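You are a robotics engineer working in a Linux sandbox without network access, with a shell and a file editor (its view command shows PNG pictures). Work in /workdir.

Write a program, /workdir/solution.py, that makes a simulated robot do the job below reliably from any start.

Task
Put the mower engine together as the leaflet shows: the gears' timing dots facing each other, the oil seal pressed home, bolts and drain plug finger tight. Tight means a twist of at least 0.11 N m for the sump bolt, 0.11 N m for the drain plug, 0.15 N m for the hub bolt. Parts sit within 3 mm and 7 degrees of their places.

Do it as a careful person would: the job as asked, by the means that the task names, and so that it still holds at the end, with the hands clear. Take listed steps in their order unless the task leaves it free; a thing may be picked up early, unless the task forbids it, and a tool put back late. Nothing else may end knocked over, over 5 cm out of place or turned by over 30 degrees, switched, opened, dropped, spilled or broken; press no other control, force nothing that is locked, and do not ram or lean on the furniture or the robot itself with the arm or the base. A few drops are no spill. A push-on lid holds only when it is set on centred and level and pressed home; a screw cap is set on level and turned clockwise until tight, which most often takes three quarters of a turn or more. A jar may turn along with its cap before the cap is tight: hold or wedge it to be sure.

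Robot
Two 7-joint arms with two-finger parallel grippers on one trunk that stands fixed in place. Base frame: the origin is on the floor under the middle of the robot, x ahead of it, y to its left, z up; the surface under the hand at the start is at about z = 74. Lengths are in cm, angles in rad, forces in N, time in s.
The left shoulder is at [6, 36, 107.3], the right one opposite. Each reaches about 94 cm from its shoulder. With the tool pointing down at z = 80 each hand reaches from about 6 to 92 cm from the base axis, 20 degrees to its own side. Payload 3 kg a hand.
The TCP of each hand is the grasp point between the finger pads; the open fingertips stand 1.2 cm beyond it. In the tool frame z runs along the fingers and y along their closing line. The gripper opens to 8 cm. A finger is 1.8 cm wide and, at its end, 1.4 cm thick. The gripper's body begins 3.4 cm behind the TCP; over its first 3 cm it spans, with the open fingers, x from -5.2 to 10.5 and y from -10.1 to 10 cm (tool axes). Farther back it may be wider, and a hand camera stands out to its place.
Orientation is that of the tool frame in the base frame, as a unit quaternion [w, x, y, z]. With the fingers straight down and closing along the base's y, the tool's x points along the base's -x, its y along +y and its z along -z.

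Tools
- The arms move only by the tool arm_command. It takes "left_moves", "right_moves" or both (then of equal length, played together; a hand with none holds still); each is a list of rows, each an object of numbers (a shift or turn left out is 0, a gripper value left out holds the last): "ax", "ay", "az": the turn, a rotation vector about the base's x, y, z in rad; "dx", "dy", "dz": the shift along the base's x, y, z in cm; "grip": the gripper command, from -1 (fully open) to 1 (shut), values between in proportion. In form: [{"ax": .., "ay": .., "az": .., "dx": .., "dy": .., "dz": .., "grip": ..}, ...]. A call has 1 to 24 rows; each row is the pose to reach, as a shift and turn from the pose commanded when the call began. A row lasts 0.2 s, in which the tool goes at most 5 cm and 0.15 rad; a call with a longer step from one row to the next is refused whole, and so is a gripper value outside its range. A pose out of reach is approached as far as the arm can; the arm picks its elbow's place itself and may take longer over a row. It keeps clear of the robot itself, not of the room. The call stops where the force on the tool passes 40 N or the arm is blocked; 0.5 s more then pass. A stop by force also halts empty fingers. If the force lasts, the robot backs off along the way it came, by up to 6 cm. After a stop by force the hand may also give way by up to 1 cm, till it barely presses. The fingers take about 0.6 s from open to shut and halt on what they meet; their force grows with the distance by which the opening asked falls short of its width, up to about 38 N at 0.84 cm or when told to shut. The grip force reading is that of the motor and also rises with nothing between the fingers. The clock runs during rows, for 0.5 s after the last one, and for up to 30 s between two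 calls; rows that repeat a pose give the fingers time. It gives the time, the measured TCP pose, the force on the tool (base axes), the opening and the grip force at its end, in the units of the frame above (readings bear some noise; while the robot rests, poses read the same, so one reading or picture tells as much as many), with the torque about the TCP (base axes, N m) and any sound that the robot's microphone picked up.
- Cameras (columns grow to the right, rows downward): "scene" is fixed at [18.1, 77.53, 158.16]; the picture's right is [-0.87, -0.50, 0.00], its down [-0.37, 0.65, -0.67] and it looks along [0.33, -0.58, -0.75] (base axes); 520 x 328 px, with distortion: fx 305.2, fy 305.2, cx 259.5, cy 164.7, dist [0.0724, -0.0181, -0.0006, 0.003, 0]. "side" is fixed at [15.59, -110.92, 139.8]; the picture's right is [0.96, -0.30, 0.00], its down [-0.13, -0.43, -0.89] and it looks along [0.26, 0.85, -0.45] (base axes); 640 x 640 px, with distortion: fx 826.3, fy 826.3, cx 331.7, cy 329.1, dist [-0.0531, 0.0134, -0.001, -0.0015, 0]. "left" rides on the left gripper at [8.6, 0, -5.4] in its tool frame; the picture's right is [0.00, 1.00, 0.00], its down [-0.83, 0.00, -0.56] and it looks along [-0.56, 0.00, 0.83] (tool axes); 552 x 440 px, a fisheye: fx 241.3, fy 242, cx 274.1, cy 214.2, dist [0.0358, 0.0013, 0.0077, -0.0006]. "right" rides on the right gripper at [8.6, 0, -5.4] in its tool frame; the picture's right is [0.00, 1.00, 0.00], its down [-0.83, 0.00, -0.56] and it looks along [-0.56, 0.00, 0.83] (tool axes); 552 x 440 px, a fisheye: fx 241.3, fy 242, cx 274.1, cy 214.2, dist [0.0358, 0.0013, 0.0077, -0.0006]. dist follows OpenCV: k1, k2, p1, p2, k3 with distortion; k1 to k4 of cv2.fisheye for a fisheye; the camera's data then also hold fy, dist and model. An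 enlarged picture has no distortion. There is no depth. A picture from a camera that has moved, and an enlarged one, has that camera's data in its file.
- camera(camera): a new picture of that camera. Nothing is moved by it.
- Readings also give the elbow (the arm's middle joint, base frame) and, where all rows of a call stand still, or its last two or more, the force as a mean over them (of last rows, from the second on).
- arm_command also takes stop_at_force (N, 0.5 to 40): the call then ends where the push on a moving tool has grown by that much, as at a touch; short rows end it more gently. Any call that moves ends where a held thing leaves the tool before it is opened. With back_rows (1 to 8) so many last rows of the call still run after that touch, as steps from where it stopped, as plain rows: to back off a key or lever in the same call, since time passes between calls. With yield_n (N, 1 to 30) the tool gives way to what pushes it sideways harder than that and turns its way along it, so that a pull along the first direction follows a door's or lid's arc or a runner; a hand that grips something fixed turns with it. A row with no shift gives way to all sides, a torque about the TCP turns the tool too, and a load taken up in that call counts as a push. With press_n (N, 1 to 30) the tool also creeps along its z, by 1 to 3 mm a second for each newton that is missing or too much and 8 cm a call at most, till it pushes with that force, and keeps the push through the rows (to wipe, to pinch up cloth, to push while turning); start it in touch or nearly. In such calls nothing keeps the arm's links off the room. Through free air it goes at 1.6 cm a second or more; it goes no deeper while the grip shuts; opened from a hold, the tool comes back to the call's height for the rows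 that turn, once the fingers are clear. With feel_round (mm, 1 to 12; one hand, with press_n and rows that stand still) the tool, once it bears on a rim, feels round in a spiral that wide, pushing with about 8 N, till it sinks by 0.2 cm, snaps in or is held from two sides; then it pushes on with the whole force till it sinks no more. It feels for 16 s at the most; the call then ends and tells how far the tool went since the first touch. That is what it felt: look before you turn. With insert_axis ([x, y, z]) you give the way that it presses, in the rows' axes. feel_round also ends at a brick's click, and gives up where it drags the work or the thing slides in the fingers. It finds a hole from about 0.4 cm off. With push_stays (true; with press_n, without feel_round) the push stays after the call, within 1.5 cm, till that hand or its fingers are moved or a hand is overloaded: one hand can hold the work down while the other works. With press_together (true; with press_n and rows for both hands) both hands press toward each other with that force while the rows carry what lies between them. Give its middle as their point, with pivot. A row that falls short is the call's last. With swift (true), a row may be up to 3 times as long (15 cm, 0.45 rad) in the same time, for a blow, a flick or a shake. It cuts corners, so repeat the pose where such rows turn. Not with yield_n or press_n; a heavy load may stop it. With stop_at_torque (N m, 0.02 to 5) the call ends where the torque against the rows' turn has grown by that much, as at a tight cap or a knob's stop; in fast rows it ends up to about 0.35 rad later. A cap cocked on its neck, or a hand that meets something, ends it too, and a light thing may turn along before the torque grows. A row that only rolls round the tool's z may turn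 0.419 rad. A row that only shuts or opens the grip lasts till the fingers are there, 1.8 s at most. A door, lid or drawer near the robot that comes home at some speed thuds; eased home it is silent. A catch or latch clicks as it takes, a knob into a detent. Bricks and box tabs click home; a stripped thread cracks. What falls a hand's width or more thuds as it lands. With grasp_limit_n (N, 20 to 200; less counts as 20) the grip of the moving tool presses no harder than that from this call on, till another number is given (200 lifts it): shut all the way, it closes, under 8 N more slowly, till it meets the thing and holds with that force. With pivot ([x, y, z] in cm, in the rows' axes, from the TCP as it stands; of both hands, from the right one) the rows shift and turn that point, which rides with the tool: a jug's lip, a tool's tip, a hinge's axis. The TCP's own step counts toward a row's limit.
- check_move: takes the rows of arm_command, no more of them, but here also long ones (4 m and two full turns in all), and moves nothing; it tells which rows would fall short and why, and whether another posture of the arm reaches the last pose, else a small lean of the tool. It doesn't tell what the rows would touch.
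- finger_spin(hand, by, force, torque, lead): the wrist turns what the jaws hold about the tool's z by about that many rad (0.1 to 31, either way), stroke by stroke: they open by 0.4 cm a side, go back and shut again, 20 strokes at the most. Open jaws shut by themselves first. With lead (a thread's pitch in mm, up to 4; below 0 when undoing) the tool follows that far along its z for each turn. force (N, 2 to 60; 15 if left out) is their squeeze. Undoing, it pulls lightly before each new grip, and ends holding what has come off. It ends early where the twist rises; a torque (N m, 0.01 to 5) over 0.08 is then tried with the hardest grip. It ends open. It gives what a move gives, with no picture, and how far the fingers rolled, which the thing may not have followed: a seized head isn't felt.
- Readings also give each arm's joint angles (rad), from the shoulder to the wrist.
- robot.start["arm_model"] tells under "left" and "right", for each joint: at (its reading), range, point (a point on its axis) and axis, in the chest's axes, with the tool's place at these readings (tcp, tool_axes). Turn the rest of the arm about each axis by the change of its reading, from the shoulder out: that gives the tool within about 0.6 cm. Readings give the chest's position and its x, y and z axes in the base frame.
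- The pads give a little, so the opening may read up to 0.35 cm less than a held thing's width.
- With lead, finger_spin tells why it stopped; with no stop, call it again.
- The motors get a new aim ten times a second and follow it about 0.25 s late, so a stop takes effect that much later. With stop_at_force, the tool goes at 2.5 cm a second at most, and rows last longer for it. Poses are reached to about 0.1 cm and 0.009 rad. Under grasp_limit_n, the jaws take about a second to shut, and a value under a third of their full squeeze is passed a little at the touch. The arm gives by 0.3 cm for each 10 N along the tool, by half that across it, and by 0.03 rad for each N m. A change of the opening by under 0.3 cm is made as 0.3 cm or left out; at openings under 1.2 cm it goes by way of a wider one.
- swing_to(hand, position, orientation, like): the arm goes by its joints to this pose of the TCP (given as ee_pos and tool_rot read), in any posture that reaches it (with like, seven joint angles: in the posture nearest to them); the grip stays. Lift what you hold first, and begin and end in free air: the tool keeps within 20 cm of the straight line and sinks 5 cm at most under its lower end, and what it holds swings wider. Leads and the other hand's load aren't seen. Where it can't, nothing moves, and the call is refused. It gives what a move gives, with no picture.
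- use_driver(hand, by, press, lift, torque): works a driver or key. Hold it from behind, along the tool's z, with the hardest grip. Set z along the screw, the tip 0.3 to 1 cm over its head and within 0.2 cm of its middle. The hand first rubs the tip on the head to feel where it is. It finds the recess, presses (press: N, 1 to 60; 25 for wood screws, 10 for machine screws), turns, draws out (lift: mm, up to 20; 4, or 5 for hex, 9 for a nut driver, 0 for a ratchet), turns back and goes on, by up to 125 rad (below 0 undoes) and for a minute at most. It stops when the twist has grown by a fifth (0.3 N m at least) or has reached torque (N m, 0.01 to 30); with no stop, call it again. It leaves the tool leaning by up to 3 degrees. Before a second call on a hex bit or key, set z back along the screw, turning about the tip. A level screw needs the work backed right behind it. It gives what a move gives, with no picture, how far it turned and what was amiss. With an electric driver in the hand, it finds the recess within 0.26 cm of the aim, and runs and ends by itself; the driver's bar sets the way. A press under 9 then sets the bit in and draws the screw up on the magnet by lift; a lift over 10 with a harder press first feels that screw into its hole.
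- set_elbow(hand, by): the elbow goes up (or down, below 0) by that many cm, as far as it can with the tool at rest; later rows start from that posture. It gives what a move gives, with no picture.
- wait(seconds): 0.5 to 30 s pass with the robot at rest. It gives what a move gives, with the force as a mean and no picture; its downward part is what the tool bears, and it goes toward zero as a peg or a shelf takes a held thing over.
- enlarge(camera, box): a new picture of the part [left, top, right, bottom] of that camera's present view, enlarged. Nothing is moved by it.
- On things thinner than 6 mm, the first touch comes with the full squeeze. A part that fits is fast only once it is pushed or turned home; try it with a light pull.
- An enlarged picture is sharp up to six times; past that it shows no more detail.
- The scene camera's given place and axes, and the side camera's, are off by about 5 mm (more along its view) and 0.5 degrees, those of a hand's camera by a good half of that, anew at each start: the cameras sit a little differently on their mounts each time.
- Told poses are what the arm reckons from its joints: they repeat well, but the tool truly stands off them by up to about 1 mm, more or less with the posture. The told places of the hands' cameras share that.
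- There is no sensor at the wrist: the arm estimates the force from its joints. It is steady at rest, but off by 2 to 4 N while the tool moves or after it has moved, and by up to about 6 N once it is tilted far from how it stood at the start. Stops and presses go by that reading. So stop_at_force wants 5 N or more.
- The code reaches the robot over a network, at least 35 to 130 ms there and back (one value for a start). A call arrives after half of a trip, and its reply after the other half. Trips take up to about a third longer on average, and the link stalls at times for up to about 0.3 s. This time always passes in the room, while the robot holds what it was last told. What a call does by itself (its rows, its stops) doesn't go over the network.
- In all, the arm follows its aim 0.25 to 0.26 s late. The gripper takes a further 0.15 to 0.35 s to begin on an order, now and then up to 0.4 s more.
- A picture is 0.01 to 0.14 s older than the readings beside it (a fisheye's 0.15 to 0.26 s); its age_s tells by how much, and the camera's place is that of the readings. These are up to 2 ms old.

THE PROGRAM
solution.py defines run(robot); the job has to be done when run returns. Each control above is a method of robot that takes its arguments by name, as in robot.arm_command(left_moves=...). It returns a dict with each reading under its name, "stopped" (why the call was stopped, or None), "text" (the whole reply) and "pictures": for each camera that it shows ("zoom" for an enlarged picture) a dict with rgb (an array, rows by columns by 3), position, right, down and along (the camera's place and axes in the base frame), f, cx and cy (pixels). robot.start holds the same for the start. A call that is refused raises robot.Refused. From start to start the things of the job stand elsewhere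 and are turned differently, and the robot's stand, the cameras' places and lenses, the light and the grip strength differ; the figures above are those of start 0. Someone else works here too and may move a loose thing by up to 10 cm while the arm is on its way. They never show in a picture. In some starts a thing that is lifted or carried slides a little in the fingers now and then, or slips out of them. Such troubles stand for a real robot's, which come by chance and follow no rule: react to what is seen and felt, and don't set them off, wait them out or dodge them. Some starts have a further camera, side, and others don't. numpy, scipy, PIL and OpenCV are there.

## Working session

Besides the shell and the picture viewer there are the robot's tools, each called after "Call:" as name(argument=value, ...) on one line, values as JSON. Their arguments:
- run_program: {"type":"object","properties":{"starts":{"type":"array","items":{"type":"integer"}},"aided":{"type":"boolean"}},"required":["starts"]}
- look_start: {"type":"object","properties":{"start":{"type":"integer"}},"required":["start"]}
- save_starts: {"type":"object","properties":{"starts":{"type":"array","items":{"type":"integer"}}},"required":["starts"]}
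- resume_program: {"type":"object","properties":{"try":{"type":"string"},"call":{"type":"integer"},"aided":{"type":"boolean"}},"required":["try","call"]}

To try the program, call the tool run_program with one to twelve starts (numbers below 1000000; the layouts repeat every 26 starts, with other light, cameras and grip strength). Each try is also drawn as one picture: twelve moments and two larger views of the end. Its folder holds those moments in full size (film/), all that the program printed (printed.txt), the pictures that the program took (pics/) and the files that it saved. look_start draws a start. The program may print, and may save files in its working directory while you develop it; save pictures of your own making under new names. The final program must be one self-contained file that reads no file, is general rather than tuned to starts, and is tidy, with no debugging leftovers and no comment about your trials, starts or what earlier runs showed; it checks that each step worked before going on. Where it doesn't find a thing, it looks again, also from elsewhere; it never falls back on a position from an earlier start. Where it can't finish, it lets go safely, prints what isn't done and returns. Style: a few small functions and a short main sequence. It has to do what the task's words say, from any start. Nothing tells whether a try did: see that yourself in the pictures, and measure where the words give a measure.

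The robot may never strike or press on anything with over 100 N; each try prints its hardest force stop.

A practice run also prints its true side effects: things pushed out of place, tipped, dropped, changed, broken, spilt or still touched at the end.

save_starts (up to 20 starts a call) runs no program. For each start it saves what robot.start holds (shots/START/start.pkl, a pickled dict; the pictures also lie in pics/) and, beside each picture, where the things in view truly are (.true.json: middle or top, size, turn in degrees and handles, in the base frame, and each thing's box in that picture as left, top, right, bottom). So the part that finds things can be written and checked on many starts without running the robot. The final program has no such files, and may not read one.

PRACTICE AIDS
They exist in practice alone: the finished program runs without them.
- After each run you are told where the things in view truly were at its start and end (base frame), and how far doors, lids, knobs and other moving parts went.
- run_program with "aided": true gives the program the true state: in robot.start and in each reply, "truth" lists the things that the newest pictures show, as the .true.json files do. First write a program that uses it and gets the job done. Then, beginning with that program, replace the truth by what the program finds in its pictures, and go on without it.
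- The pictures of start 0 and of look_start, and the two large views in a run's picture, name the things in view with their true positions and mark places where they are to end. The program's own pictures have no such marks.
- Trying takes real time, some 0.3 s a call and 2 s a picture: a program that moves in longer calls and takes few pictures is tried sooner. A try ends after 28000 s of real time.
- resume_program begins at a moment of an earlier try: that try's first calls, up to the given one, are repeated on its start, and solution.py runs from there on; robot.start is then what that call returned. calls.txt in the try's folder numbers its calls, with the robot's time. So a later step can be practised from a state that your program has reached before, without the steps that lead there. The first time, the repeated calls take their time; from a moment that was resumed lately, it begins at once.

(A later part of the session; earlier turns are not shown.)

```bash
cd /workdir && ls src dev && wc -l src/*.py && grep -n "0.54\|\.54\|\.48" src/h_recognise.py src/g_survey.py src/i_steps.py | head
```

```text
dev:
_m.py
ba.py
base.py
build.py
carries.py
chain.py
d1.py
diag.py
dm.py
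drops.py
dry.py
e
ed.py
fits.py
full.py
guess0.py
hard.sh
hunt.py
ins.py
k1.py
lg
lib.py
lint.py
log.sh
mont.py
near.py
ov
p1.py
p2.py
p3.py
pk.py
prelude.py
q1.py
q2.py
q3.py
q4.py
q5.py
q6.py
r
rt.py
rt2.py
rt3.py
shape.py
slips.py
soft.py
solution_055.py
src_044
src_045
src_047
src_048
src_049
src_051
src_055
svy.py
t1.py
t10.py
t11.py
t12.py
t13.py
t14.py
t15.py
t2.py
t3.py
t4.py
t5.py
t6.py
t7.py
t8.py
t9.py
t_b.py
t_b2.py
t_b3.py
t_b4.py
t_b5.py
t_b6.py
t_drag.py
t_dw.py
t_edge.py
t_fa.py
t_fa2.py
t_ferry.py
t_g2.py
t_gask.py
t_hunt.py
t_id.py
t_id2.py
t_id3.py
t_lead.py
t_loc.py
t_nook.py
t_piv.py
t_plate.py
t_plate2.py
t_reg.py
t_right.py
t_seat.py
t_shank.py
t_stock.py
t_turn.py
tid
tq
trk.py
tw.py
two
v1.py
v10.py
v2.py
v3.py
v4.py
v5.py
v6.py
v7.py
v8.py
v9.py
vw.py
x1.py
x2.py
x3.py
x4.py
x5.py
x6.py
x7.py
x8.py
y1.py
y2.py
z1.py
z2.py

src:
a_geometry.py
b_models.py
c_vision.py
d_arms.py
e_planning.py
f_handling.py
g_survey.py
h_recognise.py
i_steps.py
z_main.py
   274 src/a_geometry.py
    81 src/b_models.py
   198 src/c_vision.py
   218 src/d_arms.py
   509 src/e_planning.py
   234 src/f_handling.py
   127 src/g_survey.py
   370 src/h_recognise.py
   362 src/i_steps.py
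    44 src/z_main.py
  2417 total
src/h_recognise.py:201:    least = .4 if thing.kind == 'camshaft' else .48 if thing.kind in HUES else .54
```

```bash
cd /workdir && cat src/h_recognise.py
```

```text
# ---------------------------------------------------------------------------------- recognition

GREY = (.01, .03)
HUES = {'strainer': (.165, .35), 'washer': (.16, .33), 'sump bolt': (.11, .44), 'spool': (.28, .42),
        'seal': (.265, .12), 'hub': (.61, 0), 'governor gear': (-.245, -.24), 'camshaft': (.064, .167),
        'gasket': (.4, .05)}
HOLDERS = {'washer': [(-13.5, -21.3, 1.4)], 'gasket': [(9.7, -29, 1.2)], 'drain plug': [(-5.97, -37.3, 3.53)],
           'camshaft': [(9, 31.2, .4)]}
ROLLERS = (*THREADED, 'dowel', 'strainer', 'spool')
REVERSIBLE = ('strainer', 'washer', 'dowel', 'seal', 'pulley')
CASE_PIECES = Model([prism for prism in CASE.prisms if prism is not PLATE]), Model([PLATE])
LEAFLET = Model([box(k, 26.4 - k, -21, 21, 0, min(26.6, 2 * k + 2), seen='') for k in range(13)])


def chart(scene, step):
    """A grid of spots over the bench top."""
    xs, ys = np.arange(-24, 52, step), np.arange(-54, 74, step)
    return carry(scene.bench, grid(xs, ys, [0])).reshape(len(xs), len(ys), 3)


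def gather(views, images, points):
    """The pictures' values at the points, one layer for each view; nan where a view doesn't tell."""
    values = np.full((len(views), *points.shape[:-1]), np.nan, 'f4')
    for layer, view, image in zip(values, views, images):
        pixels = view.pixels(points)
        inside = view.covers(pixels)
        u, v = (pixels[inside] + .5).astype(int).T
        layer[inside] = image[v, u]
    return values


def average(values, axis=0, least=1):
    return np.nansum(values, axis) / np.maximum(np.isfinite(values).sum(axis), least)


def widened(mask, cells):
    size = 2 * math.ceil(cells) + 1
    return cv2.dilate(mask.astype('u1'), cv2.getStructuringElement(cv2.MORPH_ELLIPSE, (size, size))) > 0


def flesh(model, frame):
    """Some points of a resting model that show its own colour from above."""
    if tilt_of(frame) > .6 and model.radius < 1.2:
        return carry(frame, grid((-.15, .15), (-.15, .15), np.linspace(.3, model.height - .3, 8)))
    points = np.concatenate([rim - out * min(prism.wall or prism.radius, .7) / 2 + prism.high * Z
                             for prism in model.prisms for rim, out in [next(Prism.outlines(prism, .5))]])
    points = points[~model.hides(points + .2 * Z, 500 * Z)] - .05 * Z
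    return carry(frame, points[::1 + len(points) // 50])


def resting_poses(kind):
    """The ways that a part may rest, with its middle above the origin."""
    model = MODELS[kind]
    ways = [(np.eye(4), 60 if model.radius > 5 else 1)] * (kind not in THREADED)
    ways += [(model.tipped(model.rests[1]), 30)] if kind in ROLLERS else []
    for frame, count in ways:
        yield spins(count) @ shifted(frame, -carry(frame, model.height / 2 * Z) * [1, 1, 0])


def halo(thing, views, tints):
    """How much the surroundings of a thing have its colour."""
    screens = [(thing.model, thing.frame)]
    return average(np.concatenate([tint[view.outlined(screens, .8) & ~view.outlined(screens, .35)]
                                   for view, tint in zip(views, tints)]))


def tint_of(kind, view, screens, margin=0):
    """How well the pixels have a part's colour; nan on and round the hand and the known things of like colour."""
    tint = view.likeness(HUES.get(kind, GREY))
    tint = np.maximum(tint, view.likeness(GREY)) if kind == 'camshaft' else tint
    covered, unknown = view.outlined(view.screens, .3), np.zeros(tint.shape, bool)
    pieces = [(piece, frame) for model, frame in screens for piece in (CASE_PIECES if model is CASE else [model])]
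    for model, frame in sorted(pieces, key=lambda piece: -piece[1][2, 3] - piece[0].height):
        shown = view.outlined([(model, frame)], .1) & ~covered
        if model is LEAFLET or tint[shown].sum() > .25 * shown.sum():
            unknown |= view.outlined([(model, frame)], margin) if margin else shown
        covered |= shown
    return np.where(unknown | view.outlined(view.screens, .3), np.nan, tint)


def colour_misfit(view, tint, point, reach, chance):
    """A function that tells how far sets of points are from just covering the tinted pixels near a point."""
    scale, tinted = view.scale(point), cv2.blur(np.nan_to_num(tint).astype('f4'), (3, 3)) > .45
    away = cv2.distanceTransform((~tinted).astype('u1'), cv2.DIST_L2, 3) / scale
    away = np.log1p(np.minimum(away, np.where(np.isnan(tint), .25, 6)) / .1)
    blob = np.argwhere(tinted)[:, ::-1]
    blob = blob[norm(blob - view.pixels(point), axis=1) < reach * scale]
    blob = chance.choice(blob, 40).astype('f4') if len(blob) else np.zeros((1, 2), 'f4')

    def misfit(points):
        pixels = view.pixels(points).astype('f4')
        left_out = np.sqrt(abs(((pixels ** 2).sum(-1)[..., None] - 2 * pixels @ blob.T).min(1) + (blob ** 2).sum(1)))
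        return (np.nan_to_num(gather([view], [away], points)[0], nan=1.25).mean(1)
                + np.log1p(np.maximum(np.minimum(left_out / scale / reach, 1) - .04, 0) / .04).mean(1))

    return misfit


def fill_colour(thing, views, tints, chance, count=240):
    """Clearly different frames in which a thing covers just the tinted pixels, and the measure of misfit."""
    model, big = thing.model, thing.model.radius > 5
    centre, skin = model.height / 2 * Z, model.skin(model.radius / 12)
    skin = chance.choice(skin[model.distance(skin) > -.02], 100)
    reach = norm(skin - centre, axis=1).max() + 1.5
    misfits = [colour_misfit(view, tint, thing.middle, reach, chance) for view, tint in zip(views, tints)]

    def misfit(frames):
        return np.mean([each(spread(frames, skin)) for each in misfits], 0)

    frames, costs = np.tile(pose(thing.middle), (count, 1, 1)), np.full(count, np.inf)
    frames[:, :3, :3] = turn(chance.normal(0, .25 if big else 9, (count, 3)) * (1, 1, 0)) @ spins(count)[:, :3, :3]
    for step in np.geomspace(.5, .02, 80):
        tried, (shifts, turns) = frames.copy(), chance.normal(0, step, (2, count, 3)) * (chance.random((2, count, 1)) < .6)
        tried[:, :3, 3] += (1.5 + model.radius / 2) * shifts
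        tried[:, :3, :3] = turn(turns) @ tried[:, :3, :3]
        new = misfit(tried @ pose(-centre)) + 9 * big * (tried[:, 2, 2] < .5)
        frames[new < costs], costs = tried[new < costs], np.minimum(new, costs)
    chosen = []
    for frame in frames[costs.argsort()[:150]] @ pose(-centre):
        if len(chosen) < 4 and all(abs(frame[:3, 2] @ other[:3, 2]) < .93 or big and frame[:3, 0] @ other[:3, 0] < .95
                                   for other in chosen):
            chosen.append(frame)
    return chosen, misfit


def guesses(scene, thing, views, frames):
    """The frames, also end for end, and the best fit of each way of resting near the first one and near the thing."""
    model, centre, rested = thing.model, thing.model.height / 2 * Z, []
    if model.radius > 5:
        return frames
    for tilt, (near, span) in itertools.product(model.rests, ((Thing(thing.kind, frames[0]), 8), (thing, 18))):
        rest = shifted(model.tipped(tilt), -carry(model.tipped(tilt), centre) * (1, 1, 0))
        for floor in np.unique(scene.floor(np.r_[[near.foot], ring(near.foot, 2)]))[-2:]:
            turns = flat(*near.middle[:2], floor) @ spins(36 if 0 < tilt < math.pi else 1) @ rest
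            shifts = .15 * grid(*[range(-span, span + 1)] * 2, [0])
            rested.append(likeliest(model, views, turns, shifts, .15, scene.screens(thing), .02))
    return [*rested, *frames, *map(thing.reversed, frames)]


def clearance(scene, thing):
    """How far points on a thing are from all other things; below 0 where they would lie inside."""
    points = carry(thing.frame, thing.model.skin(.5))
    return np.min([model.distance(carry(inv(frame), points)) for model, frame in scene.screens(thing)], 0)


def buried(scene, thing):
    """Whether a thing would lie within another one, or just where one of its kind is known to be."""
    twins = [other for other in scene.things if other.kind == thing.kind and other is not thing]
    return (np.mean(clearance(scene, thing) < -.25) > .1
            or any(norm((other.middle - thing.middle) * (1, 1, .3)) < .7 for other in twins))


def plausibility(scene, thing):
    """A bonus for a pose of rest on a floor, and a cost for one that sinks in, would topple or that nothing props up."""
    height = thing.foot[2] - scene.floor(thing.foot)
    if thing.kind == 'sump bolt' and tilt_of(thing.frame) > 2.4:
        return -1
    if abs(height) < .1 and thing.resting:
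        return .06
    return -.15 * (clearance(scene, thing).min() > .4) - (height < -.5 and thing.model.radius < 5)


def exposure(thing, views, screens):
    """The share of a thing's edges that nothing hides in the pictures."""
    edges = sum(len(thing.model.edges(carry(inv(thing.frame), view.eye))) for view in views)
    return sum(len(view.model_edges(thing.model, thing.frame, screens)[0]) for view in views) / edges


def identify(scene, thing, views):
    """Fit a thing to close pictures in whatever pose suits them best; returns how convincing that is."""
    model, screens, centre = thing.model, scene.screens(thing), thing.model.height / 2 * Z
    tints, fits = [tint_of(thing.kind, view, screens) for view in views], []
    frames, misfit = fill_colour(thing, views, tints, scene.chance)
    sharp = [view.reddened() for view in views] if thing.kind == 'gasket' else views
    teeth = max(getattr(prism, 'count', 6 * (len(prism.circles) == 6)) for prism in model.prisms)
    for frame in [thing.frame, *guesses(scene, thing, sharp, frames)]:
        for span, reach in ((.6, .3), (.1, .15)):
            phases = frame @ spins(4 * teeth)[:4] if teeth else [frame]
            frame = likeliest(model, sharp, phases, grid(*[np.linspace(-span, span, 5)] * 3), max(.1, span / 2), screens)
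            thing.frame = frame = refine(model, sharp, frame, (.2, .2, .2, .1, .1, .1), reach, screens, centre=centre)[0]
        thing.frame, share = fit_tumbled(thing, sharp, frame, scene.floor(thing.foot), .12, screens)
        share *= min(1, exposure(thing, views, screens) / (.5 if thing.kind in HUES else .72))
        fits.append((share - .2 * misfit(thing.frame[None])[0] + plausibility(scene, thing), share, thing.frame))
    _, share, thing.frame = max(fits, key=lambda fit: fit[0])
    if thing.kind in REVERSIBLE and thing.frame[2, 2] < 0:
        thing.frame = thing.reversed(thing.frame)
    thing.frame = laid(thing.frame) if thing.round or thing.lying else thing.frame
    tints = [view.likeness(HUES.get(thing.kind, GREY)) for view in views]
    tint = average(gather(views, tints, flesh(model, thing.frame)), None)
    spill = halo(thing, views, [tint_of(thing.kind, view, screens, .3) for view in views])
    return share * (.1 + tint) ** .25 * (1 - spill) ** 2


def examine(scene, thing):
    """Look closely from two sides how a thing rests; returns whether it is there. After setbacks a poorer fit will do."""
    points = thing.middle + (max(thing.model.radius, thing.model.height / 2) + 3) * np.r_[np.eye(3), -np.eye(3)]
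    views = [peek(scene, thing).look(points)]
    views.append(peek(scene, thing, views[0].eye).look(points))
    least = .4 if thing.kind == 'camshaft' else .48 if thing.kind in HUES else .54
    there = identify(scene, thing, views) > least - .015 * scene.setbacks and not buried(scene, thing)
    if there and thing.kind in DOTS:
        read_dot(scene, thing, views)
    return there


class Survey:
    """Pictures of the bench, and what in them is not yet explained."""

    def __init__(self, scene, views):
        self.scene, self.views = scene, views
        self.hidden = [view.outlined(view.screens, .5) for view in views]
        self.spots = chart(scene, .5)
        self.bare = (gather(views, self.masked([view.green for view in views]), self.spots) > 0).any(0)
        self.top = Prism(self.spots[~widened(~self.bare, 2)] * (1, 1, 0), 0, 0)
        self.explain([(CASE_PIECES[0] if model is CASE else model, frame) for model, frame in scene.screens()])

    def masked(self, images):
        return [np.where(hidden, np.nan, image) for hidden, image in zip(self.hidden, images)]

    def explain(self, screens, margin=.2):
        self.hidden = [hidden | view.outlined(screens, margin) for view, hidden in zip(self.views, self.hidden)]

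    def add(self, thing):
        self.scene.things.append(thing)
        self.explain([(thing.model, thing.frame)], .2 if thing.kind in MODELS else 1)

    def near(self, point):
        return [view for view in self.views if view.covers(view.pixels(point), 10)]

    def find_leaflet(self):
        """The leaflet stands where a straight edge of its width bounds the bare top."""
        bare = cv2.GaussianBlur(self.bare.astype('f4'), (0, 0), 1)
        outside = np.r_[grid((-1.5, -.5), np.linspace(-21, 21, 15)), grid((.5, 2, 4), (-23, -21.7, 21.7, 23))]
        inside = np.r_[grid((.5, 1.5), np.linspace(-19, 19, 15)), grid((.5, 2, 4), (-20.3, -19, 19, 20.3))]
        places, options = grid(np.arange(12, 44, .5), np.arange(-24, 24, .5)), []
        for yaw in np.radians(np.arange(-30, 31, 1.5)):
            cells = ((places[:, None] + np.r_[outside, inside] @ turn(yaw * Z)[:2, :2].T + (24.25, 54.25)) * 2).astype(int)
            values = bare[tuple(np.moveaxis(np.clip(cells, 0, np.array(bare.shape) - 1), -1, 0))]
            scores = values[:, :len(outside)].mean(1) - values[:, len(outside):].mean(1)
            options.append((scores.max(), flat(*places[scores.argmax()], 0, yaw)))
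        score, frame = max(options, key=lambda option: option[0])
        if score > .35:
            self.add(Thing('leaflet', self.scene.bench @ frame, LEAFLET))

    def sightings(self, kind, images):
        """Poses in which the pictures' colours and edges suggest a part."""
        model = MODELS[kind]
        step = np.clip(model.radius / 8, .3, .7)
        spots = chart(self.scene, step)
        spots[..., 2] = self.scene.floor(spots)
        for frames in resting_poses(kind):
            probe = min(flesh(model, frames[0]), key=lambda point: norm(point[:2]))
            tinted = average(gather(self.views, images, spots + probe[2] * Z)) > .4
            shifts = spots[widened(tinted, norm(probe[:2]) / step)]
            shifts = shifts[self.top.beside(shifts) < 1]
            scores = np.array([average(gather(self.views, images, flesh(model, frame) + shifts[:, None]), (0, 2), 16)
                               for frame in frames])
            some = scores.max(0, initial=0) > .3
            shifts, scores = shifts[some], scores[:, some]
            edges = np.full((len(self.views), *scores.shape), np.nan)
            for layer, view in zip(edges, self.views):
                seen = view.covers(view.pixels(shifts + probe), 10)
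                if seen.any():
                    centre = shifts[seen].mean(0)
                    layer[:, seen] = search(model, [view], pose(centre) @ frames, shifts[seen] - centre, step)
            scores += average(edges)
            for _ in range(3 if model.radius > 3 else 10 + 2 * len(FITS[kind].seats)):
                if scores.max(initial=0) > .6:
                    k, j = np.unravel_index(scores.argmax(), scores.shape)
                    yield shifted(frames[k], shifts[j])
                    scores[:, norm(shifts - shifts[j], axis=1) < max(1.2, model.height / 3)] = 0

    def confirm(self, thing, tint):
        """Take a close look at a doubtful sighting."""
        scene = self.scene
        views = [peek(scene, thing).look(thing.corners(2.5))]
        locate(scene, thing, views, 1., .2 if thing.upright else math.pi)
        share, tints = locate(scene, thing, views, .3), [views[0].likeness(HUES.get(thing.kind, GREY))]
        tint = max(tint, average(gather(views, tints, flesh(thing.model, thing.frame)), None))
        spill = halo(thing, views, [tint_of(thing.kind, views[0], scene.screens(), .3)])
        return share * tint ** .25 * (1 - spill) > .52 and not buried(scene, thing)

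    def leads(self, kind):
        """Points where a lost part may be: patches of its colour, of about its size and near its trail."""
        scene, model, spots = self.scene, MODELS[kind], self.spots
        tints, size = [tint_of(kind, view, scene.screens(), .5) for view in self.views], max(model.radius, model.height / 2)
        heights = scene.floor(spots + 15 * Z) - scene.level + np.linspace(.2, min(1.5 * size, 5), 5)[:, None, None]
        points = spots + heights[..., None] * Z
        tinted = (average(gather(self.views, tints, points), least=2) > .45) & (self.top.beside(spots) < 0)
        patches = cv2.connectedComponents(widened(tinted.any(0), size / 2).astype('u1'))[1]
        area, found = 5 * min(size, 4) * model.radius, [(1, np.r_[scene.trail[:2], scene.floor(scene.trail) + size / 2])]
        for patch in range(1, patches.max() + 1):
            cells = tinted & (patches == patch)
            found.append((abs(math.log(cells.any(0).sum() / area)) / 2, points[cells].mean(0)))
        return [point for _, point in sorted(found, key=lambda lead: lead[0] + norm((lead[1] - scene.trail)[:2]) / 20 + scene.whim() / 3)]

    def hunt(self, kind):
        """Follow the leads to a lost part, till it is found."""
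        for point in self.leads(kind)[:5]:
            thing = Thing(kind, pose(point - MODELS[kind].height / 2 * Z))
            if len(self.scene.loose(kind)) < len(self.scene.seats(kind)) and examine(self.scene, thing):
                self.add(thing)

    def find(self, kind, former):
        """Add the missing parts of a kind to the scene; they may be in a holder or where they were before."""
        scene, options = self.scene, []
        tints = [view.likeness(HUES.get(kind, GREY)) for view in self.views]
        fresh = self.masked(tints)
        off_case = self.masked([tint_of(kind, view, [(CASE, scene.bench)], .3) for view in self.views])
        known = former + [scene.bench @ flat(*at) for at in HOLDERS.get(kind, [])]
        known += scene.seats(kind) if kind == scene.task else []
        for k, frame in enumerate([*known, *self.sightings(kind, fresh)]):
            thing, new = Thing(kind, frame), k >= len(known)
            if views := self.near(thing.middle):
                share = locate(scene, thing, views, .6, .55 if kind == 'drain plug' else .2, False)
                tint = average(gather(self.views, fresh if new else tints, flesh(thing.model, thing.frame)), None, 16)
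                score = share * tint ** .5 * (1 - (new and halo(thing, self.views, off_case)))
                stereo = sum((shows(scene, thing, view) or 0) > .7 for view in views) > 1
                sure = score * (1 - halo(thing, self.views, tints)) > .6 and stereo if new else score > .5
                options.append((score, thing, new, sure, tint))
        doubted = []
        for score, thing, new, sure, tint in sorted(options, key=lambda option: -option[0]):
            others = [other.middle for other in scene.loose(kind) + doubted if other.upright == thing.upright]
            wanted = len(scene.loose(kind)) < len(scene.seats(kind)) and len(doubted) < 5 and score > .2
            if wanted and not (new and buried(scene, thing)) and all(norm(thing.middle - at) > 1.1 for at in others):
                if examine(scene, thing) if new and kind == scene.task else sure or self.confirm(thing, tint):
                    self.add(thing)
                else:
                    doubted.append(thing)

    def find_rest(self):
        """Whatever else stands on the bench becomes an obstacle, as high as the pictures allow."""
        scene, odd = self.scene, self.masked([~view.green for view in self.views])
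        solid = np.array([average(gather(self.views, odd, self.spots + z * Z)) > .9 for z in np.arange(.3, 6, .5)])
        heights = .5 + .5 * np.cumprod(solid, 0).sum(0)
        taken = solid[0] & ~self.bare & (self.top.beside(self.spots) < 0) & (scene.floor(self.spots) == scene.level)
        taken = widened(~widened(~taken, 1), 1)
        tiles = cv2.connectedComponents(taken.astype('u1'))[1] + 1000 * (self.spots[..., :2] // 5 @ (1, 100))
        for tile in np.unique(tiles[taken]):
            cells = taken & (tiles == tile)
            outline = np.pad(hull(self.spots[cells] * (1, 1, 0), 4), ((0, 0), (0, 1)), constant_values=.4)
            scene.things.append(Thing('obstacle', pose(scene.level * Z), Model([Prism(outline, 0, heights[cells].max(), seen='')])))
        scene.bare = self.spots[::4, ::4][(self.bare & (self.top.beside(self.spots) < -6))[::4, ::4]]


def take_stock(scene, views=()):
    """Look over the whole bench, and note anew where all loose things are."""
    views, former = [*views, *overview(scene)], scene.loose()
    scene.things = [thing for thing in scene.things if thing.seated or thing.kind in FIXTURES]
    survey = Survey(scene, views)
    survey.find_leaflet()
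    for kind in sorted(FITS, key=lambda kind: (kind == scene.task, kind in ('hub bolt', 'dowel'), -MODELS[kind].radius)):
        if scene.seats(kind):
            survey.find(kind, [thing.frame for thing in former if thing.kind == kind])
    if scene.task and len(scene.loose(scene.task)) < len(scene.seats(scene.task)):
        survey.hunt(scene.task)
    for gear in scene.loose(*DOTS):
        read_dot(scene, gear, survey.near(gear.middle))
    survey.find_rest()
    scene.just_seen = True


def check_bench(scene, view):
    """Raise Trouble if the picture shows bare bench top where a loose part should be."""
    for thing in scene.loose():
        points = flesh(thing.model, thing.frame)
        if view.sees(points, scene.screens(thing)).mean() > .8 and average(gather([view], [view.green], points), None) > .85:
            raise Trouble(f'the {thing.kind} has been moved')
```

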